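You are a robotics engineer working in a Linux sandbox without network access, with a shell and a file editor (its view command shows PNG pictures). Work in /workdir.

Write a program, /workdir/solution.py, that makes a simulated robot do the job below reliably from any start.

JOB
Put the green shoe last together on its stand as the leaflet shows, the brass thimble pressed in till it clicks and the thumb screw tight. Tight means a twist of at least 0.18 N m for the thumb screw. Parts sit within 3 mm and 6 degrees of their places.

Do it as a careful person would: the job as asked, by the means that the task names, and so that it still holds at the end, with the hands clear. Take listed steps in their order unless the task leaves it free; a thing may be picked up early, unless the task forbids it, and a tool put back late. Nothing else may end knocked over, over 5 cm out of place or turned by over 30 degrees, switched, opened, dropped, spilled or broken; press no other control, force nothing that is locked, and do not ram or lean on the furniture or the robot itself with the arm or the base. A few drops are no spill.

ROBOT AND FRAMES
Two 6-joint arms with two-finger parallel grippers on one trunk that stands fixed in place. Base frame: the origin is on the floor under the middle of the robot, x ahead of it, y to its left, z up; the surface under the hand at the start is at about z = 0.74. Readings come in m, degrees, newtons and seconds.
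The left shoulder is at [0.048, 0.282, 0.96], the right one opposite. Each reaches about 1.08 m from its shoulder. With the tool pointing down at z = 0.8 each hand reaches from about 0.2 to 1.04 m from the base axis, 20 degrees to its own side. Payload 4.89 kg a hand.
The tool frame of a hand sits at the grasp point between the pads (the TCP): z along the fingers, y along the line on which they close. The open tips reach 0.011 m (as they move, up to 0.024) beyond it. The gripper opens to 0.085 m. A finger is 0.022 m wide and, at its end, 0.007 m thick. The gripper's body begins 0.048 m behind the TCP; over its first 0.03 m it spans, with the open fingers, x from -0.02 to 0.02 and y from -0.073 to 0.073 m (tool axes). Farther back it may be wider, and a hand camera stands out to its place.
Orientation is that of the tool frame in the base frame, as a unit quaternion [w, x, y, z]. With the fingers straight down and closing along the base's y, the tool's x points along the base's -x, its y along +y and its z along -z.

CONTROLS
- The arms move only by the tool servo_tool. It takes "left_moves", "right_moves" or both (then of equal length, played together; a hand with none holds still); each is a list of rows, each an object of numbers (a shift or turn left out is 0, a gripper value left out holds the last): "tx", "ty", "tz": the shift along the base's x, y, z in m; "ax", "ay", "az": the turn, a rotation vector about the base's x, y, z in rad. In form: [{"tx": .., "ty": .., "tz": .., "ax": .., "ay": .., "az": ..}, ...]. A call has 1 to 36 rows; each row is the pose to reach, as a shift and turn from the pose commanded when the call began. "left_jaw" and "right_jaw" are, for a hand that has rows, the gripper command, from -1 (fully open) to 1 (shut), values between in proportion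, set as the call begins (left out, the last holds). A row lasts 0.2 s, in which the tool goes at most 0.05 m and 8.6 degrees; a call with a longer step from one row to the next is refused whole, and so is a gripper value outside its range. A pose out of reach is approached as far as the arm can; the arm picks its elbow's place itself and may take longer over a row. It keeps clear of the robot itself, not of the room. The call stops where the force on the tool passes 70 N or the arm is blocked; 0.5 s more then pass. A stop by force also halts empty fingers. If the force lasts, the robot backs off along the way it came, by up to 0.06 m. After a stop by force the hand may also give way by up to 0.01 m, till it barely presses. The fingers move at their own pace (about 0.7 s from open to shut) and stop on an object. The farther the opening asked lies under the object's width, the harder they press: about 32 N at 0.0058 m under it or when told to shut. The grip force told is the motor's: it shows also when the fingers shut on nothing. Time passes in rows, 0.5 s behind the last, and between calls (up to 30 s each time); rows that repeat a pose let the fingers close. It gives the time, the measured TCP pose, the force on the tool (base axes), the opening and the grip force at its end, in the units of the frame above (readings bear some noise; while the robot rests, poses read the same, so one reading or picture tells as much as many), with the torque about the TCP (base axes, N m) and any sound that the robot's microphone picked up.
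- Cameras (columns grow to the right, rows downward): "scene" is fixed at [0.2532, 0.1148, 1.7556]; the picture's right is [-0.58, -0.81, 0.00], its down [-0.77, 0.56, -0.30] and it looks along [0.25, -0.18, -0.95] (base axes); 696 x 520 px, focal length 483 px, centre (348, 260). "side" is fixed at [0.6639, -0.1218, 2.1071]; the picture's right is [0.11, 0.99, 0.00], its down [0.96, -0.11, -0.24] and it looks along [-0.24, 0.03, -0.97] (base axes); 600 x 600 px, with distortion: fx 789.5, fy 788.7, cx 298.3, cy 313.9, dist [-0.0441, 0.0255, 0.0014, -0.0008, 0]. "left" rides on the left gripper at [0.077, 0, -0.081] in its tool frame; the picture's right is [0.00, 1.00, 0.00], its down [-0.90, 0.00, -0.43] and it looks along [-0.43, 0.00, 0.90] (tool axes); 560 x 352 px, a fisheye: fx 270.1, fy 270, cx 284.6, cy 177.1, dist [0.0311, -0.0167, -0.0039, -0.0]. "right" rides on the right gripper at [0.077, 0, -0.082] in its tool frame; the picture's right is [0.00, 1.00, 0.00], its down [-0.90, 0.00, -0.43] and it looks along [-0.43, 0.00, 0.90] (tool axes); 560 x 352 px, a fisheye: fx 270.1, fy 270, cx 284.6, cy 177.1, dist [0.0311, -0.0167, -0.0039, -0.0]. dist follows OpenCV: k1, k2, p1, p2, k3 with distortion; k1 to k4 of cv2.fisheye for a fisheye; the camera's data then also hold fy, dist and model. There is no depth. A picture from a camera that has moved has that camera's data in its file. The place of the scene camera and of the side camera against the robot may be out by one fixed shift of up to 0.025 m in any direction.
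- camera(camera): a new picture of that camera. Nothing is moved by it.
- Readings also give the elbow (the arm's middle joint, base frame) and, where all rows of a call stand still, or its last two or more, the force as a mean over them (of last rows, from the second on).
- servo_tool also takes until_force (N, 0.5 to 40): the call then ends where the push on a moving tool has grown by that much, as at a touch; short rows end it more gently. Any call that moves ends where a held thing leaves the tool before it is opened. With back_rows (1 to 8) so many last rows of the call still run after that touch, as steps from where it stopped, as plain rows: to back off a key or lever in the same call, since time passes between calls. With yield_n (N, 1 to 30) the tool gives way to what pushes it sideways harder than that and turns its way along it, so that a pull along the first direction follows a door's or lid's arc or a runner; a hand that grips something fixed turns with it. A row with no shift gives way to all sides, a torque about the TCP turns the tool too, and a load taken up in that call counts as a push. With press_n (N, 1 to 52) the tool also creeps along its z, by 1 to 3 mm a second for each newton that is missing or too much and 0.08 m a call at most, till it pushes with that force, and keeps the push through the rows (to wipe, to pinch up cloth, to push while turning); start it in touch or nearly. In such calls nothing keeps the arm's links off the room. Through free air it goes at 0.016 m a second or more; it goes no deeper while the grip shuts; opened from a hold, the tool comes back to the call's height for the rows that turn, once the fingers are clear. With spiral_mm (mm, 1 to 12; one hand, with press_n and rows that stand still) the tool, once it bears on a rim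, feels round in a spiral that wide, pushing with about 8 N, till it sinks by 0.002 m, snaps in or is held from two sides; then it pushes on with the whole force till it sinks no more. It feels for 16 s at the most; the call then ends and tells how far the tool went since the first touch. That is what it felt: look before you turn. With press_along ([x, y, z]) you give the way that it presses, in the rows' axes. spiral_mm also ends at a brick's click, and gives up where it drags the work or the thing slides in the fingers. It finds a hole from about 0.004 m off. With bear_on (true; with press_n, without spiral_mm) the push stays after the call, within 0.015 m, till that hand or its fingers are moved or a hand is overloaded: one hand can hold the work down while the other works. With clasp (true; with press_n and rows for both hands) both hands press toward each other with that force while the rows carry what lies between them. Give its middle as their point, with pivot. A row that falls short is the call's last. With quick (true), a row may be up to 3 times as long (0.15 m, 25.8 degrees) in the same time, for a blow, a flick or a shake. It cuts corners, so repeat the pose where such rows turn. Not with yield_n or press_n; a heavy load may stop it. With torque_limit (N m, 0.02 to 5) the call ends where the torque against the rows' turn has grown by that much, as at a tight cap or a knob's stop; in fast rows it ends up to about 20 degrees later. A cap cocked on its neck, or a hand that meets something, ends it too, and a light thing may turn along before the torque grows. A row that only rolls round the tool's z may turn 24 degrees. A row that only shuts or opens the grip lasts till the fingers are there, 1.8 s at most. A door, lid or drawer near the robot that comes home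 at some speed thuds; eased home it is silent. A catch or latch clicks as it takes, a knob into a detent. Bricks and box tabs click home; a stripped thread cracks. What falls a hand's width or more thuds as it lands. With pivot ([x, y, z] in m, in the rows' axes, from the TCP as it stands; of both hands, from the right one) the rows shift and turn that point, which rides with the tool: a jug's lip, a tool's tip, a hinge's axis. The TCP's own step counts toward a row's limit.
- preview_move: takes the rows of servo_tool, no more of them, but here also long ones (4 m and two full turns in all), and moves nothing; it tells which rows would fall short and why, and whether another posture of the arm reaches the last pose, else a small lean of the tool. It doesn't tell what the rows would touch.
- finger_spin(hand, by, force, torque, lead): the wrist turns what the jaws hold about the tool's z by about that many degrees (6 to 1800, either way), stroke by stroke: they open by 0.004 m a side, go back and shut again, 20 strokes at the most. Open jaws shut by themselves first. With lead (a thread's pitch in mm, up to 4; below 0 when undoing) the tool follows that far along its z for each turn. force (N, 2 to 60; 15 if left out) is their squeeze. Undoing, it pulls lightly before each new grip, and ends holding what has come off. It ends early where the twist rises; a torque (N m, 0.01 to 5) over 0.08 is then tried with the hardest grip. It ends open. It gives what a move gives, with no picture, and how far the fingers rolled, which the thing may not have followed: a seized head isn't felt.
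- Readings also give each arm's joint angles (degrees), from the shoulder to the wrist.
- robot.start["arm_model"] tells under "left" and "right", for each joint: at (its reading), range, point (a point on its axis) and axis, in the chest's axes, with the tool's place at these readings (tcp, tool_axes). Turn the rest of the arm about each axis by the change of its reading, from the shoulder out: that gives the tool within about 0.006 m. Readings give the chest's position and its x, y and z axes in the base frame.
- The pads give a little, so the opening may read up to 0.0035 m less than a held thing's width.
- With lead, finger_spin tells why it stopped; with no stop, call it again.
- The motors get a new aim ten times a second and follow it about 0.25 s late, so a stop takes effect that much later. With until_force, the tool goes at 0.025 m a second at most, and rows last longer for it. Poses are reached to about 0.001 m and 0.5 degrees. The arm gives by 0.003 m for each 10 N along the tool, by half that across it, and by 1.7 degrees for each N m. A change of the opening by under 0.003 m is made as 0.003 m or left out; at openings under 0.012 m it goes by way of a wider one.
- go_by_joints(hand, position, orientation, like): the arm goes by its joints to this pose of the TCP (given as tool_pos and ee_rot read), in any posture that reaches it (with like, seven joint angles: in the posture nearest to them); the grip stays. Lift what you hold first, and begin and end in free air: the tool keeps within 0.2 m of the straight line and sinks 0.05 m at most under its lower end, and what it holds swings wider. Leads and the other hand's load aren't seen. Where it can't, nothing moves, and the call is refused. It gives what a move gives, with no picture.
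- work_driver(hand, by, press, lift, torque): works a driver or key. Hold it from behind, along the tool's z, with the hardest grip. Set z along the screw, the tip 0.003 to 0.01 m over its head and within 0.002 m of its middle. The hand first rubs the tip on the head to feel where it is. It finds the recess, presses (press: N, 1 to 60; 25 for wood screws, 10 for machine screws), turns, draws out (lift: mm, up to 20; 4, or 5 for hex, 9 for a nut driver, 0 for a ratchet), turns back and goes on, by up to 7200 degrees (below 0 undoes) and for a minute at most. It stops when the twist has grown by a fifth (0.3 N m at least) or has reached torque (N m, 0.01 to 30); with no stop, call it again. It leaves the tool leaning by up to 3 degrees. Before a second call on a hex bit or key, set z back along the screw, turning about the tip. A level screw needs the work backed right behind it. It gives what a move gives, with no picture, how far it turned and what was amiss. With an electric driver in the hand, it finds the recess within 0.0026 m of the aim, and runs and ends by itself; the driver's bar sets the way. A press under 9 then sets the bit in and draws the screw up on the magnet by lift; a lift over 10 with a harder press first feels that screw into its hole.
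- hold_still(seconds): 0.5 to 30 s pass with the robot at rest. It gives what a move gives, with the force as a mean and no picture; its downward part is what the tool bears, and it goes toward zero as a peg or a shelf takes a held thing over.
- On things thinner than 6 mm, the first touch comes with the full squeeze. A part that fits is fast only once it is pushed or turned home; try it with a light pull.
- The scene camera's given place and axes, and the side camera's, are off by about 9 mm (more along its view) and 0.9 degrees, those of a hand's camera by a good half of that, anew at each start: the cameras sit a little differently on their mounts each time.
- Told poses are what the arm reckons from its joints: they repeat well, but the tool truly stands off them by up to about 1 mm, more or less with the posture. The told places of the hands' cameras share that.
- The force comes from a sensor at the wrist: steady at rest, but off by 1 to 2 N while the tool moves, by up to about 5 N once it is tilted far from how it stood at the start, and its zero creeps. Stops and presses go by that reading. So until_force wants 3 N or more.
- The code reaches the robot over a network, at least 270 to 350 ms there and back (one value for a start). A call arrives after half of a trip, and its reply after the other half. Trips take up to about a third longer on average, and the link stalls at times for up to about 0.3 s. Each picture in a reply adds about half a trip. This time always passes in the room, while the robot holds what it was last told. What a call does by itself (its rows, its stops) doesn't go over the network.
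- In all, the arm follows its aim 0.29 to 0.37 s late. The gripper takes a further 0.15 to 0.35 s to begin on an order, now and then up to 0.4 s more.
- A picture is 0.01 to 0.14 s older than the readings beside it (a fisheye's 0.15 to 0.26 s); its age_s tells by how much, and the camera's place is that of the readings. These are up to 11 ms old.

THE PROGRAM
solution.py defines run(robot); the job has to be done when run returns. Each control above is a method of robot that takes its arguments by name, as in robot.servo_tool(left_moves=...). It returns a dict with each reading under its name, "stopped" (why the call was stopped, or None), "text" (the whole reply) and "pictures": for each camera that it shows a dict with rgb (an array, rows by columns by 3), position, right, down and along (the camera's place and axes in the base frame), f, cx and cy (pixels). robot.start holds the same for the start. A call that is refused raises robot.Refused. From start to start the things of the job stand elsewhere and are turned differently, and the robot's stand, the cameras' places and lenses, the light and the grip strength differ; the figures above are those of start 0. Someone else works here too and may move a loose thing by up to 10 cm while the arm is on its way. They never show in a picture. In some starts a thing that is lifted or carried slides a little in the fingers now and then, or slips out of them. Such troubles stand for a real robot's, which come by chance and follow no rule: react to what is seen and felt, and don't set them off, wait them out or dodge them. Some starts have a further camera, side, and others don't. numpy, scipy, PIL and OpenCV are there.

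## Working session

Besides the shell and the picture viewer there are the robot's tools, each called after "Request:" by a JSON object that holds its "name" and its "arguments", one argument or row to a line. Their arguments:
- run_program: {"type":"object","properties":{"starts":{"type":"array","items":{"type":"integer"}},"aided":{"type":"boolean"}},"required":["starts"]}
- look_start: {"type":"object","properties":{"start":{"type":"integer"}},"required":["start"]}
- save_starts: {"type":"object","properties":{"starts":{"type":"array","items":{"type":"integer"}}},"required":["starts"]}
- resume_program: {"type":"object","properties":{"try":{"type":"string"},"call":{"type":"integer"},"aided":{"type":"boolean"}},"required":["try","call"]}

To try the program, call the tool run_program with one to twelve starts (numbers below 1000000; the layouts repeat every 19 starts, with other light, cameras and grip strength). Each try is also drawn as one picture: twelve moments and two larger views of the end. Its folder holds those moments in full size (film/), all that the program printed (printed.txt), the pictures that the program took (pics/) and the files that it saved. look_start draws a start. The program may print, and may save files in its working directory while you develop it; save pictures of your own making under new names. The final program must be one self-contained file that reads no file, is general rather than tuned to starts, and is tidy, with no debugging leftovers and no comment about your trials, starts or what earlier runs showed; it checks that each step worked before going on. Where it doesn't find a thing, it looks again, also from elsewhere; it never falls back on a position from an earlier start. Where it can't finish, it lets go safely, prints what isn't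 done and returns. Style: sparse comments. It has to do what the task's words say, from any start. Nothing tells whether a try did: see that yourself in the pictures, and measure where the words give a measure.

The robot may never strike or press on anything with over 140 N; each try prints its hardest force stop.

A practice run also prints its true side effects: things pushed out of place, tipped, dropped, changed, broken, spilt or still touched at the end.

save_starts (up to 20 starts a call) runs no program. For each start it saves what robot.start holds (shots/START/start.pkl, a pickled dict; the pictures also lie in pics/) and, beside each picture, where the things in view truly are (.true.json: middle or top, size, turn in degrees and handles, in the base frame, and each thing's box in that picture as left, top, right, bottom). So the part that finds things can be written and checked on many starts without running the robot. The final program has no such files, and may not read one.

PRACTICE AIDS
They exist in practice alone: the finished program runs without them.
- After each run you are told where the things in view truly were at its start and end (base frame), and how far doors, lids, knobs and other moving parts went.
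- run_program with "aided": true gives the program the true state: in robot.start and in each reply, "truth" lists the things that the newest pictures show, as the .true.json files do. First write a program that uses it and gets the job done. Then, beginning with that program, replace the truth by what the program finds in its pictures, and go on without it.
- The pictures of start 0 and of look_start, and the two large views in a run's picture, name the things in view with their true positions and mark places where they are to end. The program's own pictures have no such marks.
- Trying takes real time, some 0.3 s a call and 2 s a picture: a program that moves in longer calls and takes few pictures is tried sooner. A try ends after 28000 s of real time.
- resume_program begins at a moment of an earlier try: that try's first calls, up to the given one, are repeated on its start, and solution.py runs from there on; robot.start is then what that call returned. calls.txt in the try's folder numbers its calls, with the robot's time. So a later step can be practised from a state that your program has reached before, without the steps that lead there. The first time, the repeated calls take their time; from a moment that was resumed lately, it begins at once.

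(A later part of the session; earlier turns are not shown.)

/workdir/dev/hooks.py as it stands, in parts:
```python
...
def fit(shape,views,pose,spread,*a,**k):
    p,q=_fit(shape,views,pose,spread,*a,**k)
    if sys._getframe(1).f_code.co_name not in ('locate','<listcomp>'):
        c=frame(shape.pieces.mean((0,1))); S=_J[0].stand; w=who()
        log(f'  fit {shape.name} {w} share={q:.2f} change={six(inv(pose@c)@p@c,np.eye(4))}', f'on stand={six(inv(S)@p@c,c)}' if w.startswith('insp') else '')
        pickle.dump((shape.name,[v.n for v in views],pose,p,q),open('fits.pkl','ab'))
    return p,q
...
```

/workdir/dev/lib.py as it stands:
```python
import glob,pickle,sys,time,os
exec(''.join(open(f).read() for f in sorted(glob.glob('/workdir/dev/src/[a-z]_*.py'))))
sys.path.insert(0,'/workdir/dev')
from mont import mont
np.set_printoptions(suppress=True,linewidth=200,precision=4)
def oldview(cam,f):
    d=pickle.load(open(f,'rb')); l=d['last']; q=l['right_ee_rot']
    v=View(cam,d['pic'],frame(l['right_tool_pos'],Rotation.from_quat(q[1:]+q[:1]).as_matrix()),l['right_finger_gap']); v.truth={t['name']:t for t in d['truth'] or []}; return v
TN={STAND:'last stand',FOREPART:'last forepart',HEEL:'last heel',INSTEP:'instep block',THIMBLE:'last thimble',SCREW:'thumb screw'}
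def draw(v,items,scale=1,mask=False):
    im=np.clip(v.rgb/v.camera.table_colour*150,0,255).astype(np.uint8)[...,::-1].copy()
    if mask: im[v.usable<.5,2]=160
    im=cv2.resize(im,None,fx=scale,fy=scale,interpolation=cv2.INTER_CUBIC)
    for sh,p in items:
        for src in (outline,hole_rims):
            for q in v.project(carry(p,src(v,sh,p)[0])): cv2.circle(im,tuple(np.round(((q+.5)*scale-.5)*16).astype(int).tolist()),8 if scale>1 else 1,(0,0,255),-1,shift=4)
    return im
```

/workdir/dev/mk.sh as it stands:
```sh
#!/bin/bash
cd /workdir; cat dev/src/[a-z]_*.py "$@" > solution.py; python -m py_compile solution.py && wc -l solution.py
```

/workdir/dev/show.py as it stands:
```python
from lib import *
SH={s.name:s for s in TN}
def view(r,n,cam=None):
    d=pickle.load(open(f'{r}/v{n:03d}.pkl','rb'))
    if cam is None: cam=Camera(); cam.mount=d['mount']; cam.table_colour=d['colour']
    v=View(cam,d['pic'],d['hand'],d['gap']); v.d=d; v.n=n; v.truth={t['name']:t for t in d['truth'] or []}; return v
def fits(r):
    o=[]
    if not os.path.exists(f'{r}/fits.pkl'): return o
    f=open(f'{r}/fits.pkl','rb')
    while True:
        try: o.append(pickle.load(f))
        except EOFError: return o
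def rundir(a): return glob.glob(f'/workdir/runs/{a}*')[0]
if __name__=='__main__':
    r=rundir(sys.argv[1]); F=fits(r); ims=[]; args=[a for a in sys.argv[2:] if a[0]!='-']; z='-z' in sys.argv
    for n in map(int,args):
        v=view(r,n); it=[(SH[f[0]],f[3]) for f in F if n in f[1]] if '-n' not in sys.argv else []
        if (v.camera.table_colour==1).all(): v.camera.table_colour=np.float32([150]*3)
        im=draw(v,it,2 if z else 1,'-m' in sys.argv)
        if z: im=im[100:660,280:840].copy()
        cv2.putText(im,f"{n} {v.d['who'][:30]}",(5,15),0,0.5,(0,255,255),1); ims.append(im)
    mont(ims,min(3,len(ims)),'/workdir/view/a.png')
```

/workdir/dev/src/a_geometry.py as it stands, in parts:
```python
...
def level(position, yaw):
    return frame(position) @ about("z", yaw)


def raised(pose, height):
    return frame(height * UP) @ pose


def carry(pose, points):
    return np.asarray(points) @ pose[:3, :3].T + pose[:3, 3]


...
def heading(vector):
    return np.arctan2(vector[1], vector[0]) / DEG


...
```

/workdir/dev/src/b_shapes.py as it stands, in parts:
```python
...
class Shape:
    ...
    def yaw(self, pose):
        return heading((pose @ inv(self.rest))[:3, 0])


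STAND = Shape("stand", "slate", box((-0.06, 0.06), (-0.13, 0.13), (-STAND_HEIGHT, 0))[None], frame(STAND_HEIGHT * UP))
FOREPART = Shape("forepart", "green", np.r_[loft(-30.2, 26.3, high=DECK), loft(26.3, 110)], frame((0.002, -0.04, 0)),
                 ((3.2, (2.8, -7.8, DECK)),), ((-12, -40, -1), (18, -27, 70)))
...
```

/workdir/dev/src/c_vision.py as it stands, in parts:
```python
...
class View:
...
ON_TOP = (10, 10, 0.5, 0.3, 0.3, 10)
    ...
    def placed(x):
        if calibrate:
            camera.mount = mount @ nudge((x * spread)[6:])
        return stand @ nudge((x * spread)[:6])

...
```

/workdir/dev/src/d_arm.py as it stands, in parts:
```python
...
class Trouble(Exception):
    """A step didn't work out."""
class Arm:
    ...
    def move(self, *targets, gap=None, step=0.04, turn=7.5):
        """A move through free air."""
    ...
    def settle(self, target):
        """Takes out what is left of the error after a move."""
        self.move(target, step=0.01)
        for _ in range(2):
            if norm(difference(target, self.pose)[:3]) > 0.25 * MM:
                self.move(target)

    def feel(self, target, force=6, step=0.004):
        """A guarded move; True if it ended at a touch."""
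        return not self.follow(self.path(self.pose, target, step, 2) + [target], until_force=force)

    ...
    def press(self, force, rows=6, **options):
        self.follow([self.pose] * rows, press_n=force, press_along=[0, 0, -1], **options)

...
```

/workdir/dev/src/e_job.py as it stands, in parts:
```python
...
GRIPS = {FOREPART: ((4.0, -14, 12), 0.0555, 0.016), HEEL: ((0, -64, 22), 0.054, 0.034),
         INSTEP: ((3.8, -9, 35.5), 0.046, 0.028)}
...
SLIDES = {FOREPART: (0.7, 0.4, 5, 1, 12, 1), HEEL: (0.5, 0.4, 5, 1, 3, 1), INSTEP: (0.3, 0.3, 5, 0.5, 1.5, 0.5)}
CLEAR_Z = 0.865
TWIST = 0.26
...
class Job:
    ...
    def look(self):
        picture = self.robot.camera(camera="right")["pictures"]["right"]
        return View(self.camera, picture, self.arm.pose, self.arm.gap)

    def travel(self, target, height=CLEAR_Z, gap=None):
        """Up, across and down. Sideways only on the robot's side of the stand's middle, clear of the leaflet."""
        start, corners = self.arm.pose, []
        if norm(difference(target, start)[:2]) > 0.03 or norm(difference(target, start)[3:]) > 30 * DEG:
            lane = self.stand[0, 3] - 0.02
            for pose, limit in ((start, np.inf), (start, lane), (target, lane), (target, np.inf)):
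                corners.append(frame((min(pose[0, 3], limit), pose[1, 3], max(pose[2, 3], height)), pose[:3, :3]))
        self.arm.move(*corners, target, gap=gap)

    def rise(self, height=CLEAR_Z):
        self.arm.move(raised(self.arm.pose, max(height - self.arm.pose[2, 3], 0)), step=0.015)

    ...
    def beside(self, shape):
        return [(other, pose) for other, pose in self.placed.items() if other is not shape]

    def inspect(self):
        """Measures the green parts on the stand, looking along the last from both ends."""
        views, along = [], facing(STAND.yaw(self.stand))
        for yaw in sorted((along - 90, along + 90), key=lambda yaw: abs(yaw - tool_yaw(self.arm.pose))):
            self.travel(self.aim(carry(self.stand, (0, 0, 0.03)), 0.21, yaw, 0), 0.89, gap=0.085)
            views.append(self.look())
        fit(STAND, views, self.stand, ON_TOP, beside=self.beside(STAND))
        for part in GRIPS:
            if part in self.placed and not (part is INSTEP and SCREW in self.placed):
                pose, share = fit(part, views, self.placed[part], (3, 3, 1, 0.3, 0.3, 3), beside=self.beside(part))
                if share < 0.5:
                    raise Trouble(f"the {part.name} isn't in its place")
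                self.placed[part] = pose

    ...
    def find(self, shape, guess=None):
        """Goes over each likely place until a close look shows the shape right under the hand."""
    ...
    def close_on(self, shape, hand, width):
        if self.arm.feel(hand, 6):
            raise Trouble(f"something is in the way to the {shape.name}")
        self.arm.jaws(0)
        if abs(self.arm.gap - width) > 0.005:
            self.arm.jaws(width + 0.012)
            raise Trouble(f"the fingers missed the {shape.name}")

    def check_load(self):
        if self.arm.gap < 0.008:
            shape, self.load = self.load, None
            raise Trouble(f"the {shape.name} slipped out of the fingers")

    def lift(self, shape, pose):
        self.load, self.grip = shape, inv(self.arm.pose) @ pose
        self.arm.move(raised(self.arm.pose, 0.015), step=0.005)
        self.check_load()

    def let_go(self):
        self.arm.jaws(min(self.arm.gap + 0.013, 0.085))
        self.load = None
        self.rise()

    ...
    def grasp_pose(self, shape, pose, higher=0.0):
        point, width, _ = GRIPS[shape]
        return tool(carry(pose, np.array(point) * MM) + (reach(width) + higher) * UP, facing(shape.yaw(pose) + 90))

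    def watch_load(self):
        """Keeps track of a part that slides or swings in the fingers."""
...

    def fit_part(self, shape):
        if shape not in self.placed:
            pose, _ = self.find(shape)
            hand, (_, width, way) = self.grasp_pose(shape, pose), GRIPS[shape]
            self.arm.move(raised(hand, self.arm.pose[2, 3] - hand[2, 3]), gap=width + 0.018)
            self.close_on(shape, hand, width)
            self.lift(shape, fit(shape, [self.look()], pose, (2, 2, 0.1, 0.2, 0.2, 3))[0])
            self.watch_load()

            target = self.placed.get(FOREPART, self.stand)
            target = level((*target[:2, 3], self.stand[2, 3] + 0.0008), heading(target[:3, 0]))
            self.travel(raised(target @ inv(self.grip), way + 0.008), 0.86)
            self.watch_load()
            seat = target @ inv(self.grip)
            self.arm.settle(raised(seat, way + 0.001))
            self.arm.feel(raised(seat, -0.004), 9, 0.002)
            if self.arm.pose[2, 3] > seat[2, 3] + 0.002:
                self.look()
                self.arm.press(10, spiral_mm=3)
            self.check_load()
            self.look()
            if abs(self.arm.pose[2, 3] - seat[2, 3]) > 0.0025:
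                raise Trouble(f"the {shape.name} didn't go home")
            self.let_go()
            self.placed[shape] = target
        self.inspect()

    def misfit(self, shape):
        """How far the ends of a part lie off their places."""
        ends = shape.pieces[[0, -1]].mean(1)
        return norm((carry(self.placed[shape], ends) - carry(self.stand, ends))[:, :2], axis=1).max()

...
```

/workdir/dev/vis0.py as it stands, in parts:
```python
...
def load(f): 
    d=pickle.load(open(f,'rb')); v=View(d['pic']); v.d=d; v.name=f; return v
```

Request:
{"name": "run_program", "arguments": {
  "starts": [1],
  "aided": true
}}

```text
start 1: the program ran to its end; ended at 226 s after 100 calls; force stops 0; side effects: none; picture: runs/013_start1/film.png
truly, at the start (base frame, m): last stand middle [0.475, -0.09, 0.757], turned -180.0 degrees; last forepart middle [0.386, -0.363, 0.762], turned 38.0 degrees; last heel middle [0.291, 0.109, 0.77], turned 10.0 degrees; instep block middle [0.5, 0.122, 0.753], turned -55.0 degrees; last thimble middle [0.383, 0.07, 0.749], turned -151.0 degrees; thumb screw middle [0.26, -0.055, 0.749], turned 148.0 degrees; leaflet middle [0.663, -0.12, 0.873], turned -91.0 degrees; toe cap middle [0.532, 0.28, 0.757], turned -90.0 degrees; side panel middle [0.457, 0.236, 0.757], turned -90.0 degrees; leaflet middle [0.734, 0.52, 0.873], turned -90.0 degrees; side panel middle [0.457, 0.324, 0.757], turned 90.0 degrees; overlay board middle [0.445, 0.28, 0.748], turned -90.0 degrees; eyestay middle [0.4, 0.28, 0.757], turned 0.0 degrees; parts block middle [0.33, -0.09, 0.761], turned -90.0 degrees; eyestay middle [0.35, 0.28, 0.757], turned 0.0 degrees; stitching pallet middle [0.44, 0.52, 0.752], turned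 -90.0 degrees
truly, at the end (base frame, m): last stand middle [0.475, -0.09, 0.757], turned -180.0 degrees; last forepart middle [0.383, -0.36, 0.762], turned 39.0 degrees; last heel middle [0.291, 0.109, 0.77], turned 10.0 degrees; instep block middle [0.5, 0.122, 0.753], turned -55.0 degrees; last thimble middle [0.383, 0.07, 0.749], turned -151.0 degrees; thumb screw middle [0.26, -0.055, 0.749], turned 148.0 degrees; stitching pallet middle [0.44, 0.52, 0.752], turned -90.0 degrees; parts block middle [0.33, -0.09, 0.761], turned -90.0 degrees; leaflet middle [0.663, -0.12, 0.873], turned -91.0 degrees; mesh vamp middle [0.44, 0.77, 0.759], turned -90.0 degrees; side panel middle [0.457, 0.324, 0.757], turned 90.0 degrees; vamp rest middle [0.435, 0.77, 0.748], turned -90.0 degrees; leaflet middle [0.734, 0.52, 0.873], turned -90.0 degrees; eyestay middle [0.4, 0.28, 0.757], turned 0.0 degrees; eyestay middle [0.35, 0.28, 0.757], turned 0.0 degrees; overlay board middle [0.445, 0.28, 0.748], turned -90.0 degrees
```

```bash
cd /workdir; grep -E "GRIP|true in|gap=|^the" runs/013_start1/log.txt | cut -c1-150
```

```text
GRIP (4, -14, 12)
  68s close_on [] ok=True off=[0.  0.  0.1] z=0.7720 F=[-0.1, -0.1, 0.8] gap=0.0549 
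  look 13  true in hand [54.6 -7.  18.7] tilt 11 yaw-hand 90
  look 14  true in hand [53.4 -6.8 30.5] tilt 24 yaw-hand 91
  78s  [4] ok=False off=[ 0.1 -0.3  1.9] z=0.7735 F=[0.6, -0.1, 0.7] gap=0.0543 
GRIP (4, -20, 12)
  96s close_on [] ok=True off=[0.1 0.1 0.2] z=0.7728 F=[-0.7, -0.2, 3.0] gap=0.0535 
  look 16  true in hand [61.1 -6.3 20.1] tilt 10 yaw-hand 91
  look 17  true in hand [59.8 -6.1 32.8] tilt 22 yaw-hand 91
  106s  [4] ok=False off=[ 0.1 -0.5  1.9] z=0.7743 F=[0.0, 0.0, 0.1] gap=0.0532 
GRIP (4, -20, 4)
  124s close_on [] ok=True off=[0.1 0.1 0. ] z=0.7639 F=[-0.4, 0.1, 0.5] gap=0.0552 
  look 19  true in hand [62.7 -6.6 11.9] tilt 10 yaw-hand 91
  look 20  true in hand [63.  -6.5 24.3] tilt 22 yaw-hand 91
  134s  [4] ok=False off=[-0.4  0.   1. ] z=0.7651 F=[0.3, -0.1, 0.9] gap=0.0549 
GRIP (4, -14, 4)
  153s close_on [] ok=True off=[0.  0.  0.1] z=0.7633 F=[-0.2, 0.2, 1.7] gap=0.0563 
  look 22  true in hand [56.4 -6.4  9.8] tilt 11 yaw-hand 91
  look 23  true in hand [58.  -6.4 21.9] tilt 24 yaw-hand 91
  164s  [4] ok=False off=[ 0.2 -0.1  1.1] z=0.7645 F=[0.0, -0.1, 0.7] gap=0.056 
GRIP (4, -24, 6)
  182s close_on [] ok=True off=[ 0.2 -0.1  0.1] z=0.7667 F=[0.1, -0.3, 0.4] gap=0.054 
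  look 25  true in hand [65.6 -6.  14.3] tilt 10 yaw-hand 91
  look 26  true in hand [65.7 -5.9 27.3] tilt 21 yaw-hand 90
  192s  [4] ok=False off=[ 0.  -0.2  1.4] z=0.7678 F=[0.3, 0.8, 0.5] gap=0.0535 
GRIP (4, -17, 6)
  211s close_on [] ok=True off=[-0.1  0.   0.1] z=0.7666 F=[-0.3, 0.4, 1.7] gap=0.0552 
  look 28  true in hand [59.2 -6.1 13.5] tilt 11 yaw-hand 90
  look 29  true in hand [59.1 -5.9 24.6] tilt 23 yaw-hand 91
  221s  [4] ok=False off=[ 0.8 -0.2  1.5] z=0.7676 F=[-0.5, 0.1, 0.8] gap=0.0549 
```

```bash
cd /workdir/dev; python - <<'E'
p='src/e_job.py'; s=open(p).read()
a=s.index('    def fit_part'); b=s.index('    def misfit')
s=s[:a]+'''    def take_part(self, shape):
        pose, _ = self.find(shape)
        hand, width = self.grasp_pose(shape, pose), GRIPS[shape][1]
        self.arm.move(raised(hand, self.arm.pose[2, 3] - hand[2, 3]), gap=width + 0.018)
        self.close_on(shape, hand, width)
        self.lift(shape, fit(shape, [self.look()], pose, (2, 2, 0.1, 0.2, 0.2, 3))[0])
        self.rise(hand[2, 3] + 0.055)
        self.watch_load()

    def lower_home(self, place):
        """Lowers the held part into its place; True if it got all the way down."""
        self.arm.feel(raised(place @ inv(self.grip), -0.005), 9, 0.002)
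        if self.height_over(place) > 0.002:
            self.watch_load()
        if self.height_over(place) > 0.003:
            self.arm.press(10, spiral_mm=2.5)
            self.watch_load()
        self.check_load()
        return self.height_over(place) < 0.003

    def height_over(self, place):
        middle = self.load.pieces.mean((0, 1))
        return (carry(self.arm.pose @ self.grip, middle) - carry(place, middle))[2]

    def fit_part(self, shape):
        if shape not in self.placed:
            self.take_part(shape)
            place, way = self.placed.get(FOREPART, self.stand), GRIPS[shape][2]
            place = level((*place[:2, 3], self.stand[2, 3] + 0.0008), heading(place[:3, 0]))
            self.travel(raised(place @ inv(self.grip), way + 0.008))
            self.watch_load()
            self.arm.settle(raised(place @ inv(self.grip), way + 0.002))
            if not self.lower_home(place):
                raise Trouble(f"the {shape.name} didn't go home")
            self.let_go()
            self.placed[shape] = place
        self.inspect()

'''+s[b:]
s=s.replace('''        start, corners = self.arm.pose, []
''','''        start, corners = self.arm.pose, []
        if self.load:
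            height = max(height, start[2, 3] + 0.812 - carry(start @ self.grip, self.load.pieces)[..., 2].min())
''')
s=s.replace("self.arm.move(*corners, target, gap=gap)","self.arm.move(*corners, target, gap=gap, step=0.025 if self.load else 0.04)")
s=s.replace('''        fit(STAND, views, self.stand, ON_TOP, beside=self.beside(STAND))
''','''        stand, share = fit(STAND, views, self.stand, (3, 3, 2, 0.2, 0.2, 2), beside=self.beside(STAND))
        if share < 0.5:
            raise Trouble("the stand has moved")
        self.stand = level((*stand[:2, 3], self.stand[2, 3]), STAND.yaw(stand))
''')
s=s.replace("if share < 0.5:\n                    raise Trouble(f\"the {part.name} isn't","if share < 0.45:\n                    raise Trouble(f\"the {part.name} isn't")
s=s.replace("CLEAR_Z = 0.865","CLEAR_Z = 0.86")
open(p,'w').write(s)
E
./mk.sh dev/hooks.py
```

```text
1089 solution.py
```

Request:
{"name": "run_program", "arguments": {
  "starts": [1,2,3,4],
  "aided": true
}}

```text
start 1: the program ran to its end; ended at 744 s after 320 calls; force stops 0; side effects: none; picture: runs/014_start1/film.png
truly, at the start (base frame, m): last stand middle [0.475, -0.09, 0.757], turned -180.0 degrees; last forepart middle [0.386, -0.363, 0.762], turned 38.0 degrees; last heel middle [0.291, 0.109, 0.77], turned 10.0 degrees; instep block middle [0.5, 0.122, 0.753], turned -55.0 degrees; last thimble middle [0.383, 0.07, 0.749], turned -151.0 degrees; thumb screw middle [0.26, -0.055, 0.749], turned 148.0 degrees; leaflet middle [0.663, -0.12, 0.873], turned -91.0 degrees; toe cap middle [0.532, 0.28, 0.757], turned -90.0 degrees; side panel middle [0.457, 0.236, 0.757], turned -90.0 degrees; leaflet middle [0.734, 0.52, 0.873], turned -90.0 degrees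; side panel middle [0.457, 0.324, 0.757], turned 90.0 degrees; overlay board middle [0.445, 0.28, 0.748], turned -90.0 degrees; eyestay middle [0.4, 0.28, 0.757], turned 0.0 degrees; parts block middle [0.33, -0.09, 0.761], turned -90.0 degrees; eyestay middle [0.35, 0.28, 0.757], turned 0.0 degrees; stitching pallet middle [0.44, 0.52, 0.752], turned -90.0 degrees
truly, at the end (base frame, m): last stand middle [0.475, -0.09, 0.757], turned 180.0 degrees; last forepart middle [0.477, -0.13, 0.78], turned 180.0 degrees; last heel middle [0.475, -0.025, 0.788], turned 180.0 degrees; instep block middle [0.473, -0.087, 0.804], turned 180.0 degrees; last thimble middle [0.476, -0.022, 0.81], turned 89.0 degrees; thumb screw middle [0.26, -0.055, 0.749], turned 148.0 degrees; stitching pallet middle [0.44, 0.52, 0.752], turned -90.0 degrees; parts block middle [0.33, -0.09, 0.761], turned -90.0 degrees; leaflet middle [0.663, -0.12, 0.873], turned -91.0 degrees; mesh vamp middle [0.44, 0.77, 0.759], turned -90.0 degrees; side panel middle [0.457, 0.324, 0.757], turned 90.0 degrees; vamp rest middle [0.435, 0.77, 0.748], turned -90.0 degrees; leaflet middle [0.734, 0.52, 0.873], turned -90.0 degrees; eyestay middle [0.4, 0.28, 0.757], turned 0.0 degrees; eyestay middle [0.35, 0.28, 0.757], turned 0.0 degrees; overlay board middle [0.445, 0.28, 0.748], turned -90.0 degrees
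Trouble: the instep block sits askew in the fingers
Trouble: the instep block sits askew in the fingers
Trouble: the instep block isn't in its place
Trouble: the hand can't reach its aim
Trouble: the hand can't reach its aim
Trouble: the hand can't reach its aim
Trouble: the hand can't reach its aim
Trouble: the hand can't reach its aim
Trouble: the hand can't reach its aim
Not done: thumb screw tight, last centred on the stand

start 2: the program ran to its end; ended at 771 s after 262 calls; force stops 0; side effects: none; picture: runs/014_start2/film.png
truly, at the start (base frame, m): last stand middle [0.469, -0.046, 0.757], turned -177.0 degrees; last forepart middle [0.403, -0.276, 0.762], turned -101.0 degrees; last heel middle [0.31, 0.095, 0.77], turned -112.0 degrees; instep block middle [0.486, 0.153, 0.753], turned -18.0 degrees; last thimble middle [0.239, -0.019, 0.749], turned 157.0 degrees; thumb screw middle [0.294, -0.182, 0.749], turned -98.0 degrees; toe cap middle [0.532, 0.33, 0.757], turned -90.0 degrees; side panel middle [0.457, 0.286, 0.757], turned -90.0 degrees; leaflet middle [0.734, -0.04, 0.873], turned -90.0 degrees; side panel middle [0.457, 0.374, 0.757], turned 90.0 degrees; overlay board middle [0.445, 0.33, 0.748], turned -90.0 degrees; eyestay middle [0.4, 0.33, 0.757], turned 0.0 degrees; parts block middle [0.33, -0.04, 0.761], turned -90.0 degrees; leaflet middle [0.734, 0.57, 0.873], turned -90.0 degrees; eyestay middle [0.35, 0.33, 0.757], turned 0.0 degrees
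truly, at the end (base frame, m): last stand middle [0.469, -0.046, 0.757], turned -177.0 degrees; last forepart middle [0.473, -0.085, 0.78], turned -178.0 degrees; last heel middle [0.467, 0.019, 0.788], turned -178.0 degrees; instep block middle [0.467, -0.043, 0.804], turned -177.0 degrees; last thimble middle [0.467, 0.022, 0.81], turned -2.0 degrees; thumb screw middle [0.466, -0.037, 0.809], turned 102.0 degrees; stitching pallet middle [0.44, 0.57, 0.752], turned -90.0 degrees; clamp button middle [0.28, 0.51, 0.746], turned -90.0 degrees; side panel middle [0.457, 0.374, 0.757], turned 90.0 degrees; parts block middle [0.33, -0.04, 0.761], turned -90.0 degrees; eyestay middle [0.4, 0.33, 0.757], turned 0.0 degrees; eyestay middle [0.35, 0.33, 0.757], turned 0.0 degrees; overlay board middle [0.445, 0.33, 0.748], turned -90.0 degrees; toe cap middle [0.532, 0.33, 0.757], turned -90.0 degrees; leaflet middle [0.734, 0.57, 0.873], turned -90.0 degrees; mesh vamp middle [0.44, 0.82, 0.759], turned -90.0 degrees
Trouble: the hand was stopped: stopped in row 18 (right hand): the held thing left the tool; the commanded pose is now the measured one
The last is put together.

start 3: the program ran to its end; ended at 697 s after 306 calls; force stops 0; side effects: none; picture: runs/014_start3/film.png
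truly, at the start (base frame, m): last stand middle [0.565, -0.12, 0.757], turned -179.0 degrees; last forepart middle [0.632, -0.389, 0.762], turned 65.0 degrees; last heel middle [0.436, -0.008, 0.77], turned -32.0 degrees; instep block middle [0.666, 0.087, 0.753], turned -115.0 degrees; last thimble middle [0.475, -0.084, 0.749], turned -17.0 degrees; thumb screw middle [0.677, 0.006, 0.749], turned -18.0 degrees; side panel middle [0.557, 0.186, 0.757], turned -90.0 degrees; toe cap middle [0.632, 0.23, 0.757], turned -90.0 degrees; side panel middle [0.557, 0.274, 0.757], turned 90.0 degrees; eyestay middle [0.5, 0.23, 0.757], turned 0.0 degrees; overlay board middle [0.545, 0.23, 0.748], turned -90.0 degrees; eyestay middle [0.45, 0.23, 0.757], turned 0.0 degrees; parts block middle [0.43, -0.14, 0.761], turned -90.0 degrees; stitching pallet middle [0.54, 0.47, 0.752], turned -90.0 degrees; leaflet middle [0.834, 0.47, 0.873], turned -90.0 degrees; leaflet middle [0.834, -0.14, 0.873], turned -90.0 degrees
truly, at the end (base frame, m): last stand middle [0.565, -0.12, 0.757], turned -179.0 degrees; last forepart middle [0.568, -0.161, 0.78], turned -180.0 degrees; last heel middle [0.565, -0.055, 0.788], turned -179.0 degrees; instep block middle [0.565, -0.119, 0.804], turned -180.0 degrees; last thimble middle [0.565, -0.052, 0.81], turned 59.0 degrees; thumb screw middle [0.677, 0.006, 0.749], turned -18.0 degrees; parts block middle [0.43, -0.14, 0.761], turned -90.0 degrees; clamp button middle [0.38, 0.41, 0.746], turned -90.0 degrees; stitching pallet middle [0.54, 0.47, 0.752], turned -90.0 degrees; mesh vamp middle [0.54, 0.72, 0.759], turned -90.0 degrees; vamp rest middle [0.535, 0.72, 0.748], turned -90.0 degrees; side panel middle [0.557, 0.274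, 0.757], turned 90.0 degrees; eyestay middle [0.45, 0.23, 0.757], turned 0.0 degrees
Trouble: the heel sits askew in the fingers
Trouble: the thimble slipped out of the fingers
Trouble: the hand was stopped: stopped in row 3 (right hand): the held thing left the tool; the commanded pose is now the measured one
Trouble: the hand can't reach its aim
Trouble: the hand can't reach its aim
Trouble: the hand can't reach its aim
Trouble: the hand can't reach its aim
Trouble: the hand can't reach its aim
Trouble: the hand can't reach its aim
Not done: thumb screw tight, last centred on the stand

start 4: the program ran to its end; ended at 320 s after 146 calls; force stops 0; side effects: none; picture: runs/014_start4/film.png
truly, at the start (base frame, m): last stand middle [0.501, -0.04, 0.757], turned 179.0 degrees; last forepart middle [0.467, -0.363, 0.762], turned 99.0 degrees; last heel middle [0.382, 0.1, 0.77], turned -13.0 degrees; instep block middle [0.598, 0.178, 0.753], turned 163.0 degrees; last thimble middle [0.629, 0.022, 0.749], turned -22.0 degrees; thumb screw middle [0.294, 0.115, 0.749], turned -146.0 degrees; side panel middle [0.507, 0.286, 0.757], turned -90.0 degrees; toe cap middle [0.582, 0.33, 0.757], turned -90.0 degrees; leaflet middle [0.784, -0.04, 0.873], turned -90.0 degrees; side panel middle [0.507, 0.374, 0.757], turned 90.0 degrees; eyestay middle [0.45, 0.33, 0.757], turned 0.0 degrees; overlay board middle [0.495, 0.33, 0.748], turned -90.0 degrees; eyestay middle [0.4, 0.33, 0.757], turned 0.0 degrees; parts block middle [0.38, -0.04, 0.761], turned -90.0 degrees; stitching pallet middle [0.49, 0.57, 0.752], turned -90.0 degrees; leaflet middle [0.784, 0.57, 0.873], turned -90.0 degrees
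truly, at the end (base frame, m): last stand middle [0.501, -0.04, 0.757], turned 179.0 degrees; last forepart middle [0.509, -0.073, 0.789], turned -158.0 degrees; last heel middle [0.382, 0.1, 0.77], turned -13.0 degrees; instep block middle [0.598, 0.178, 0.753], turned 163.0 degrees; last thimble middle [0.629, 0.022, 0.749], turned -22.0 degrees; thumb screw middle [0.294, 0.115, 0.749], turned -146.0 degrees; clamp button middle [0.33, 0.51, 0.746], turned -90.0 degrees; stitching pallet middle [0.49, 0.57, 0.752], turned -90.0 degrees; parts block middle [0.38, -0.04, 0.761], turned -90.0 degrees; side panel middle [0.507, 0.374, 0.757], turned 90.0 degrees; eyestay middle [0.4, 0.33, 0.757], turned 0.0 degrees; eyestay middle [0.45, 0.33, 0.757], turned 0.0 degrees; overlay board middle [0.495, 0.33, 0.748], turned -90.0 degrees; toe cap middle [0.582, 0.33, 0.757], turned -90.0 degrees; mesh vamp middle [0.49, 0.82, 0.759], turned -90.0 degrees; side panel middle [0.507, 0.286, 0.757], turned -90.0 degrees
Trouble: the hand was stopped: stopped in row 28 (right hand): the held thing left the tool; the commanded pose is now the measured one
Trouble: the forepart wasn't found
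Trouble: the forepart wasn't found
Trouble: the forepart wasn't found
Trouble: the forepart wasn't found
Trouble: the forepart wasn't found
Not done: forepart on the stand, heel slid in, instep block set on, thimble pressed in, thumb screw tight, last centred on the stand
```

```bash
cd /workdir; f(){ grep -vE "search (forep|heel|inst)|look .* (inspect|find)|fit stand" $1 | cut -c1-175; }; f runs/014_start2/log.txt | awk '/search thimble/{p=1} p'; echo; f runs/014_start1/log.txt | awk '/locate instep/{p=1} p' | head -24
```

```text
  search thimble [(0.49, [242.0, -13.0])]
  locate thimble sure=0.77 at [239.6 -15.3 739.9] yaw 65.6 moved 3
  lies_handy -> 0.0
  pin_grasp -> (np.float64(66.0), array([0.03, 0.02]))
  248s close_on<take_pin [] ok=True off=[0. 0. 0.] z=0.7657 F=[-0.8, -0.4, -0.2] gap=0.0208 
  look 40 take_pin<set_pin 
  255s travel<put_down [] ok=False off=[-48.7  81.9  69. ] z=0.8598 F=[-0.8, -0.2, 0.8] gap=0.0 stopped in row 18 (right hand): the held thing left the tool; the commanded pos
>>> Trouble: the hand was stopped: stopped in row 18 (right hand): the held thing left the tool; the commanded pose is now the measured one
  search thimble [(0.42, [364.0, -184.0])]
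  locate thimble sure=0.60 at [ 366.9 -183.7  740. ] yaw -94.4 moved 3
  lies_handy -> 0.0
  pin_grasp -> (np.float64(86.0), array([0.03, 0.02]))
  315s close_on<take_pin [] ok=True off=[-0.1  0.   0.1] z=0.7653 F=[0.2, -0.1, 0.1] gap=0.0208 
  look 54 take_pin<set_pin 
  look 55 put_down<take_pin true in hand [-13.1   0.2  16.5] tilt 82 yaw-hand 113
  332s put_down<take_pin [4] ok=False off=[-0.2  0.1  2. ] z=0.7653 F=[1.3, 0.7, 0.4] gap=0.0208 
  locate thimble sure=0.77 at [ 442.9 -349.6  740. ] yaw 88.1 moved 3
  lies_handy -> 1.0
  354s close_on<take_pin [] ok=True off=[0.  0.1 0.1] z=0.7669 F=[0.3, -0.3, 0.2] gap=0.0208 
  look 57 take_pin<set_pin 
  look 58 set_pin<press_thimble true in hand [ 4.6  0.2 27.5] tilt 1 yaw-hand -9
  370s set_pin<press_thimble [4] ok=False off=[-0.6  0.2 12.3] z=0.8585 F=[0.9, 0.3, -2.1] gap=0.0208 
  look 59 set_pin<press_thimble true in hand [ 5.   0.3 27.5] tilt 2 yaw-hand -9
  376s set_pin<press_thimble [8] spiral ok=False off=[  0.2  -0.7 -15.6] z=0.8429 F=[2.1, -0.3, -0.5] gap=0.0208 the right tool went since the first touch: [0.0004, -0.0008, -
  look 60 set_pin<press_thimble true in hand [ 4.1  0.1 27.6] tilt 2 yaw-hand -9
  390s head_height<g [4] ok=False off=[0.5 0.4 5.1] z=0.8521 F=[0.9, -1.0, 1.8] gap=0.0 
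  head_height -> 0.0091
  392s press_thimble<attempt [12] ok=True off=[ 0.3  0.3 -0.3] z=0.8518 F=[-0.3, -1.9, 11.9] gap=0.0 
  395s press_thimble<attempt [20] ok=True off=[ 0.  -0.3 -1. ] z=0.8508 F=[-3.5, -4.1, 21.0] gap=0.0 heard: snap 
  fit forepart inspect<press_thimble share=0.78 change=[-0.6  0.9 -0.2 -0.   0.  -0.5] on stand=[ 0.4  1.4  0.  -0.1 -0.1 -0.2]
  fit heel inspect<press_thimble share=0.71 change=[-1.9 -0.3  0.   0.   0.1 -1.2] on stand=[-1.7  0.7  1.2 -0.1 -0.3 -1.1]
  fit instep block inspect<press_thimble share=0.70 change=[-1.   0.5 -0.3  0.  -0.  -0.2] on stand=[-0.6  1.4  0.4  0.  -0.  -0.3]
  search thumb screw [(0.41, [286.0, -173.0]), (0.29, [643.0, -12.0])]
  locate thumb screw sure=0.69 at [ 288.4 -177.1  740. ] yaw 146.1 moved 5
  lies_handy -> 0.0
  pin_grasp -> (np.float64(-34.0), array([0.04, 0.03]))
  432s close_on<take_pin [] ok=True off=[0.  0.  0.1] z=0.7649 F=[0.3, -0.1, 0.9] gap=0.0256 
  look 64 take_pin<set_pin 
  look 65 put_down<take_pin true in hand [-19.9  -0.8  15.9] tilt 75 yaw-hand -66
  445s put_down<take_pin [4] ok=False off=[-0.4 -0.5  2.2] z=0.7651 F=[1.0, -0.3, 0.6] gap=0.0256 
  locate thumb screw sure=0.72 at [ 437.4 -350.1  740. ] yaw 92.5 moved 3
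  lies_handy -> 1.0
  467s close_on<take_pin [] ok=True off=[0.  0.1 0.1] z=0.7683 F=[1.6, -0.8, -0.5] gap=0.0252 
  look 67 take_pin<set_pin 
  look 68 set_pin<tighten_screw true in hand [10.1  0.1 34.8] tilt 0 yaw-hand 137
  482s set_pin<tighten_screw [4] ok=False off=[ 0.6  0.3 28.2] z=0.8768 F=[1.1, -0.4, -1.6] gap=0.0252 
  look 69 set_pin<tighten_screw true in hand [10.   0.  34.4] tilt 0 yaw-hand 136
  489s set_pin<tighten_screw [8] spiral ok=False off=[ -0.9  -1.6 -27.8] z=0.8490 F=[0.4, 0.9, -1.8] gap=0.0252 the right tool went since the first touch: [-0.0009, -0.0016, -
  look 70 set_pin<tighten_screw true in hand [10.2 -0.5 34.5] tilt 0 yaw-hand 136
  501s head_height<g [4] ok=False off=[-0.1 -0.3 16.7] z=0.8637 F=[0.5, 0.4, 0.3] gap=0.0 
  head_height -> 0.0207
  508s close_on<tighten_screw [] ok=True off=[ 0.  -0.2  0.1] z=0.8528 F=[0.6, -0.8, 0.5] gap=0.0252 
  573s spin [0.4683, -0.0393, 0.8512] fingers rolled: 1020.0 strokes: 7
  637s spin [0.47, -0.0387, 0.8494] fingers rolled: 900.0 strokes: 6
  672s spin [0.4701, -0.0383, 0.8502] fingers rolled: 255.0 strokes: 4 stopped: the twist at the wrist rose to the torque asked for
  676s travel<head_height [] ok=True off=[ 0.2 -0.4  0. ] z=0.8845 F=[1.3, 0.8, -0.4] gap=0.0 
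  680s head_height<g [4] ok=False off=[-0.2  0.2 10.8] z=0.8578 F=[0.0, 0.6, 1.0] gap=0.0 
  head_height -> 0.0148
  fit forepart inspect<centre_last share=0.82 change=[-1.2  0.2 -0.  -0.   0.  -1.7] on stand=[-0.9  1.7 -0.  -0.1 -0.  -1.9]
  fit heel inspect<centre_last share=0.83 change=[-1.8 -0.   0.3  0.   0.   0. ] on stand=[-3.8  0.7  1.5 -0.1 -0.3 -1.1]
  712s close_on<centre_last [] ok=True off=[-0.1  0.   0.3] z=0.8051 F=[1.1, 0.0, 0.4] gap=0.0516 
  fit forepart inspect<centre_last share=0.77 change=[ 0.2 -0.2 -0.3 -0.1  0.   0.5] on stand=[-0.6  1.5 -0.3 -0.2 -0.  -1.2]
  fit heel inspect<centre_last share=0.64 change=[-2.  -0.1  0.4 -0.1  0.1  0.7] on stand=[-1.6 -0.   0.4 -0.1  0.1  0.8]
  747s close_on<centre_last [] ok=True off=[0.  0.  0.2] z=0.7997 F=[-0.7, 1.2, 0.9] gap=0.0532 
  fit forepart inspect<centre_last share=0.79 change=[ 0.1 -1.1  0.4 -0.1  0.1  0.3] on stand=[ 0.1 -1.   0.4 -0.1  0.1  0.3]
  fit heel inspect<centre_last share=0.73 change=[ 0.6 -0.5  0.5  0.   0.1 -1.3] on stand=[-1.  -0.4  0.9 -0.   0.1 -0.5]
>>> The last is put together.

  locate instep block sure=0.72 at [499.7 123.5 740. ] yaw -54.4 moved 2
  179s close_on<take_part [] ok=True off=[0.  0.1 0.3] z=0.7640 F=[-0.4, 0.1, 0.3] gap=0.0459 
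  look 25 take_part<fit_part 
  fit instep block take_part<fit_part share=0.78 change=[-0.3  0.8  0.   0.  -0.  -0.5] 
  look 26 watch_load<take_part true in hand [-7.1  3.  10.3] tilt 1 yaw-hand -91
  fit instep block watch_load<take_part share=0.72 change=[-0.  -0.3  0.1  0.3 -0.2  0.1] 
  fit instep block watch_load<take_part share=0.72 change=[-0.  -0.3  0.1  0.3 -0.2  0.1] 
  fit instep block watch_load<take_part share=0.72 change=[-0.  -0.3  0.1  0.3 -0.2  0.1] 
  look 27 watch_load<fit_part true in hand [-6.8  2.9 10.2] tilt 0 yaw-hand -90
  fit instep block watch_load<fit_part share=0.68 change=[-0.3 -0.1  1.1  0.1 -0.2  0.1] 
  fit instep block watch_load<fit_part share=0.68 change=[-0.3 -0.1  1.1  0.1 -0.2  0.1] 
  fit instep block watch_load<fit_part share=0.68 change=[-0.3 -0.1  1.1  0.1 -0.2  0.1] 
  198s lower_home<fit_part [9] ok=False off=[ 0.7  0.2 25.6] z=0.8363 F=[0.5, -0.3, 1.3] gap=0.0445 
  look 28 watch_load<lower_home true in hand [-9.8  2.6 16.3] tilt 22 yaw-hand -88
  fit instep block watch_load<lower_home share=0.28 change=[-0.4 -0.1  2.2  0.4 -0.3 -0.1] 
  fit instep block watch_load<lower_home share=0.19 change=[-0.4  0.3  4.7 -1.6 -0.4  0.1] 
  fit instep block watch_load<lower_home share=0.20 change=[-0.3  0.3  4.9 -1.5 -0.3  0.1] 
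>>> Trouble: the instep block sits askew in the fingers
  look 29 put_down<recover true in hand [-9.9  2.6 16.2] tilt 23 yaw-hand -88
  208s put_down<recover [4] ok=False off=[-0.1  0.  10.5] z=0.7714 F=[0.3, -0.4, -0.5] gap=0.044 
  locate instep block sure=0.71 at [ 447.7 -296.3  739.9] yaw -158.1 moved 2
  254s close_on<take_part [] ok=True off=[0.  0.  0.1] z=0.7636 F=[0.1, -0.3, 0.8] gap=0.0459 
  look 37 take_part<fit_part 
  fit instep block take_part<fit_part share=0.83 change=[ 0.3  0.6  0.   0.  -0.1 -0.1] 
```

```bash
cd /workdir; f(){ grep -vE "search (forep|heel|inst)|look .* (inspect|find)|fit stand" $1 | cut -c1-185; }; f runs/014_start1/log.txt | awk '/search thumb/{p=1} p' | head -8;  f runs/014_start1/log.txt | grep -B8 "isn't in its" | head -12; echo; f runs/014_start3/log.txt | awk '/locate heel/{p=1} p' | head -13; echo ...; f runs/014_start3/log.txt | awk '/search thimble/{p=1} p' | head -48
```

```text
  search thumb screw [(0.55, [649.0, 323.0]), (0.45, [262.0, -64.0]), (0.36, [572.0, -88.0]), (0.33, [530.0, -148.0])]
  542s travel<find [] ok=True off=[-49.5  -2.   15.1] z=0.8601 F=[0.7, -0.5, 0.7] gap=0.0753 right hand out of reach, approached as far as the arm can: row 10 (row 10: joint 3 at its en
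  543s travel<find [] ok=True off=[-46.3  -3.4  13.3] z=0.8583 F=[0.3, 0.0, 0.7] gap=0.0753 right hand out of reach, approached as far as the arm can: row 1 (row 1: joint 3 at its end (
>>> Trouble: the hand can't reach its aim
  search thumb screw [(0.57, [649.0, 323.0]), (0.45, [262.0, -64.0]), (0.38, [530.0, -152.0]), (0.37, [572.0, -87.0])]
  581s travel<find [] ok=True off=[-53.7  -1.5  15.1] z=0.8601 F=[0.5, -0.3, 0.3] gap=0.0753 right hand out of reach, approached as far as the arm can: row 25 (row 25: joint 3 at its en
  582s travel<find [] ok=True off=[-50.4  -2.8  13.6] z=0.8586 F=[0.6, -0.1, 0.4] gap=0.0753 right hand out of reach, approached as far as the arm can: row 1 (row 1: joint 3 at its end 
>>> Trouble: the hand can't reach its aim
  look 63 set_pin<press_thimble true in hand [ 4.5  0.  26.7] tilt 0 yaw-hand 89
  440s head_height<g [4] ok=False off=[0.1 0.5 5.4] z=0.8524 F=[0.5, -0.2, 1.8] gap=0.0 
  head_height -> 0.0094
  443s press_thimble<attempt [12] ok=True off=[ 0.2 -0.2 -0.2] z=0.8522 F=[-0.7, 0.3, 12.2] gap=0.0 
  446s press_thimble<attempt [20] ok=True off=[-0.3  0.1 -1.2] z=0.8510 F=[-2.0, -0.8, 19.5] gap=0.0 heard: snap 
  fit forepart inspect<press_thimble share=0.83 change=[ 0.1  0.  -0.3 -0.2 -0.  -0.2] on stand=[ 0.6 -0.4  0.9 -0.3 -0.2 -0.4]
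  fit heel inspect<press_thimble share=0.83 change=[ 0.3 -0.1 -0.3 -0.   0.1 -0.2] on stand=[ 0.3 -0.5  1.1 -0.1  0.2 -0.7]
  fit instep block inspect<press_thimble share=0.42 change=[-0.5 -0.6 -0.9 -0.  -0.  -0.1] on stand=[-0.3 -0.6 -1.2 -0.  -0.  -0.3]
>>> Trouble: the instep block isn't in its place

  locate heel sure=0.75 at [433.4 -10.1 740.6] yaw -31.9 moved 2
  128s close_on<take_part [] ok=True off=[0.  0.  0.2] z=0.7822 F=[0.6, 0.5, 0.2] gap=0.0528 
  look 20 take_part<fit_part 
  fit heel take_part<fit_part share=0.80 change=[ 0.3  0.3  0.  -0.1 -0.  -0.4] 
  look 21 watch_load<take_part true in hand [ 0.8 -0.7 12.1] tilt 0 yaw-hand -90
  fit heel watch_load<take_part share=0.93 change=[-0.1 -0.   0.3 -0.4 -0.2  0.1] 
  fit heel watch_load<take_part share=0.94 change=[-0.1 -0.   0.2 -0.4 -0.2  0.1] 
  fit heel watch_load<take_part share=0.94 change=[-0.1 -0.   0.2 -0.4 -0.2  0.1] 
  look 22 watch_load<fit_part true in hand [ 0.7  0.6 12.1] tilt 1 yaw-hand -90
  fit heel watch_load<fit_part share=0.78 change=[-0.5 -0.1  1.   0.  -0.1 -0.6] 
  fit heel watch_load<fit_part share=0.76 change=[-0.6 -0.1  0.9 -0.  -0.1 -0.7] 
  fit heel watch_load<fit_part share=0.70 change=[-0.4 -0.   0.8 -0.1  0.   0.4] 
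  149s lower_home<fit_part [9] ok=False off=[ 0.   0.6 31.6] z=0.8268 F=[0.1, 0.2, -1.8] gap=0.0524 
...
  search thimble [(0.54, [473.0, -86.0])]
  locate thimble sure=0.56 at [473.6 -86.4 739.9] yaw -106.2 moved 1
  lies_handy -> 0.0
  pin_grasp -> (np.float64(34.0), array([0.05, 0.02]))
  333s close_on<take_pin [] ok=True off=[-0.1  0.   0.1] z=0.7656 F=[-0.1, 0.8, 0.7] gap=0.0224 
  look 50 take_pin<set_pin 
  look 51 put_down<take_pin true in hand [-8.9  3.3 16.7] tilt 82 yaw-hand -77
  347s put_down<take_pin [4] ok=False off=[0.8 0.2 2.1] z=0.7658 F=[0.4, -0.1, 1.2] gap=0.0224 
  locate thimble sure=0.81 at [ 443.7 -375.9  739.9] yaw 102.7 moved 7
  lies_handy -> 1.0
  369s close_on<take_pin [] ok=True off=[0.  0.1 0.1] z=0.7676 F=[0.9, 1.3, 0.4] gap=0.0208 
  look 53 take_pin<set_pin 
>>> Trouble: the thimble slipped out of the fingers
  373s rise<recover [] ok=False off=[ -0.6  -1.  -40.1] z=0.8199 F=[1.2, 1.3, -0.4] gap=0.0 stopped in row 3 (right hand): the held thing left the tool; the commanded pose is now the me
>>> Trouble: the hand was stopped: stopped in row 3 (right hand): the held thing left the tool; the commanded pose is now the measured one
  search thimble [(0.63, [441.0, -373.0])]
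  locate thimble sure=0.80 at [ 441.2 -372.9  739.9] yaw 103.3 moved 0
  lies_handy -> 1.0
  439s close_on<take_pin [] ok=True off=[ 0.  -0.1  0. ] z=0.7673 F=[1.3, 0.7, 0.2] gap=0.0208 
  look 67 take_pin<set_pin 
  look 68 set_pin<press_thimble true in hand [ 3.3 -0.2 26.7] tilt 1 yaw-hand 59
  look 69 set_pin<press_thimble true in hand [ 3.8 -1.2 27.1] tilt 1 yaw-hand 59
  469s head_height<g [4] ok=False off=[ 0.4 -0.   5.4] z=0.8522 F=[-0.1, 0.5, 0.8] gap=0.0 
  head_height -> 0.0094
  472s press_thimble<attempt [12] ok=True off=[ 0.4  0.4 -0.3] z=0.8519 F=[-1.9, -0.6, 11.6] gap=0.0 
  474s press_thimble<attempt [20] ok=True off=[-0.3  0.  -1.1] z=0.8508 F=[-4.0, -2.2, 18.6] gap=0.0 heard: snap 
  fit forepart inspect<press_thimble share=0.85 change=[ 0.   0.2 -0.2 -0.1 -0.   0.1] on stand=[-0.7  0.9  0.8 -0.  -0.1 -1. ]
  fit heel inspect<press_thimble share=0.91 change=[-0.5 -0.2 -0.3  0.   0.1 -0.2] on stand=[-1.5 -1.   0.3 -0.   0.1  0.8]
  fit instep block inspect<press_thimble share=0.45 change=[-0.4 -0.6 -0.6 -0.  -0.  -0. ] on stand=[-2.6  0.3 -0.7 -0.  -0.  -1.1]
  search thumb screw [(0.57, [741.0, 275.0]), (0.44, [743.0, -108.0]), (0.43, [749.0, 318.0]), (0.42, [817.0, 332.0])]
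  501s travel<find [] ok=True off=[-84.2  -0.3  14.7] z=0.8597 F=[-0.4, -0.1, 0.1] gap=0.0748 right hand out of reach, approached as far as the arm can: row 16 (row 16: joint 3 at its e
  502s travel<find [] ok=True off=[-81.5  -2.2  13.6] z=0.8586 F=[0.0, 0.0, 0.1] gap=0.0748 right hand out of reach, approached as far as the arm can: row 1 (row 1: joint 3 at its end (
>>> Trouble: the hand can't reach its aim
  search thumb screw [(0.55, [741.0, 273.0]), (0.46, [743.0, -108.0]), (0.46, [742.0, 323.0]), (0.43, [824.0, 322.0])]
  539s travel<find [] ok=True off=[-83.6  -0.6  15.1] z=0.8601 F=[0.1, 0.9, 0.1] gap=0.0752 right hand out of reach, approached as far as the arm can: row 23 (row 23: joint 3 at its end
  540s travel<find [] ok=True off=[-81.9  -1.1  13.5] z=0.8585 F=[-0.4, 0.2, -0.7] gap=0.0748 right hand out of reach, approached as far as the arm can: row 1 (row 1: joint 3 at its end
>>> Trouble: the hand can't reach its aim
  search thumb screw [(0.55, [741.0, 275.0]), (0.43, [743.0, -105.0]), (0.42, [822.0, 322.0]), (0.4, [741.0, 325.0])]
  576s travel<find [] ok=True off=[-82.6  -1.1  14.8] z=0.8598 F=[-0.2, 0.5, 0.0] gap=0.0752 right hand out of reach, approached as far as the arm can: row 23 (row 23: joint 3 at its en
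  577s travel<find [] ok=True off=[-80.3  -1.8  13.7] z=0.8587 F=[-0.2, 0.1, -0.4] gap=0.0748 right hand out of reach, approached as far as the arm can: row 1 (row 1: joint 3 at its end
>>> Trouble: the hand can't reach its aim
  search thumb screw [(0.54, [741.0, 275.0]), (0.48, [743.0, -106.0]), (0.44, [822.0, 321.0]), (0.4, [749.0, 316.0])]
  614s travel<find [] ok=True off=[-82.7  -1.4  14.1] z=0.8591 F=[-0.1, 0.0, -0.4] gap=0.0752 right hand out of reach, approached as far as the arm can: row 23 (row 23: joint 3 at its e
  615s travel<find [] ok=True off=[-80.3  -2.6  13.9] z=0.8589 F=[-0.7, 0.5, 0.1] gap=0.0748 right hand out of reach, approached as far as the arm can: row 1 (row 1: joint 3 at its end 
>>> Trouble: the hand can't reach its aim
  search thumb screw [(0.55, [741.0, 273.0]), (0.45, [743.0, -106.0]), (0.43, [824.0, 322.0]), (0.41, [749.0, 316.0])]
  650s travel<find [] ok=True off=[-79.7  -2.1  14.7] z=0.8597 F=[0.0, -0.2, 0.1] gap=0.0748 right hand out of reach, approached as far as the arm can: row 24 (row 24: joint 3 at its en
  651s travel<find [] ok=True off=[-77.5  -3.1  13.7] z=0.8587 F=[-1.1, 0.0, -0.5] gap=0.0752 right hand out of reach, approached as far as the arm can: row 1 (row 1: joint 3 at its end
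```

```bash
cd /workdir/dev; cut -c1-185 ../runs/014_start4/log.txt | sed -n 5,24p; python show.py 014_start4 14 16 19 21 22 23 -n
```

```text
  search forepart [(0.91, [462.0, -363.0]), (0.54, [384.0, 126.0]), (0.31, [594.0, 204.0])]
  look 12 find<take_part 
  locate forepart sure=0.91 at [ 555.5 -339.6  740.3] yaw 91.8 moved 96
  look 13 find<take_part 
  locate forepart sure=0.92 at [ 554.9 -337.8  740.4] yaw 91.7 moved 2
  70s close_on<take_part [] ok=True off=[0.1 0.  0.1] z=0.7718 F=[-0.5, -0.6, 0.3] gap=0.0549 
  look 14 take_part<fit_part 
  fit forepart take_part<fit_part share=0.97 change=[ 0.1  0.4  0.2 -0.  -0.1 -0.1] 
  look 15 watch_load<take_part true in hand [51.4 -5.6 36. ] tilt 14 yaw-hand 91
  fit forepart watch_load<take_part share=0.00 change=[-0. -0. -0.  0. -0.  0.] 
  fit forepart watch_load<take_part share=0.09 change=[-0.  -0.9  2.   8.  -0.   0. ] 
  fit forepart watch_load<take_part share=0.97 change=[  0.6  -4.7 -27.6 -14.9  -0.2  -0.3] 
  83s travel<fit_part [] ok=False off=[-0.1  0.3  0.4] z=0.8259 F=[-0.1, 0.2, 0.4] gap=0.0412 stopped in row 28 (right hand): the held thing left the tool; the commanded pose is now the
>>> Trouble: the hand was stopped: stopped in row 28 (right hand): the held thing left the tool; the commanded pose is now the measured one
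  search forepart [(0.64, [510.0, -72.0]), (0.55, [384.0, 126.0]), (0.3, [587.0, 156.0])]
  look 22 find<take_part 
  locate forepart sure=0.28 at [ 539.3 -102.7  739.9] yaw -171.9 moved 43
  look 23 find<take_part 
  locate forepart sure=0.08 at [379.7 121.  740. ] yaw -17.7 moved 7
  look 24 find<take_part 
```

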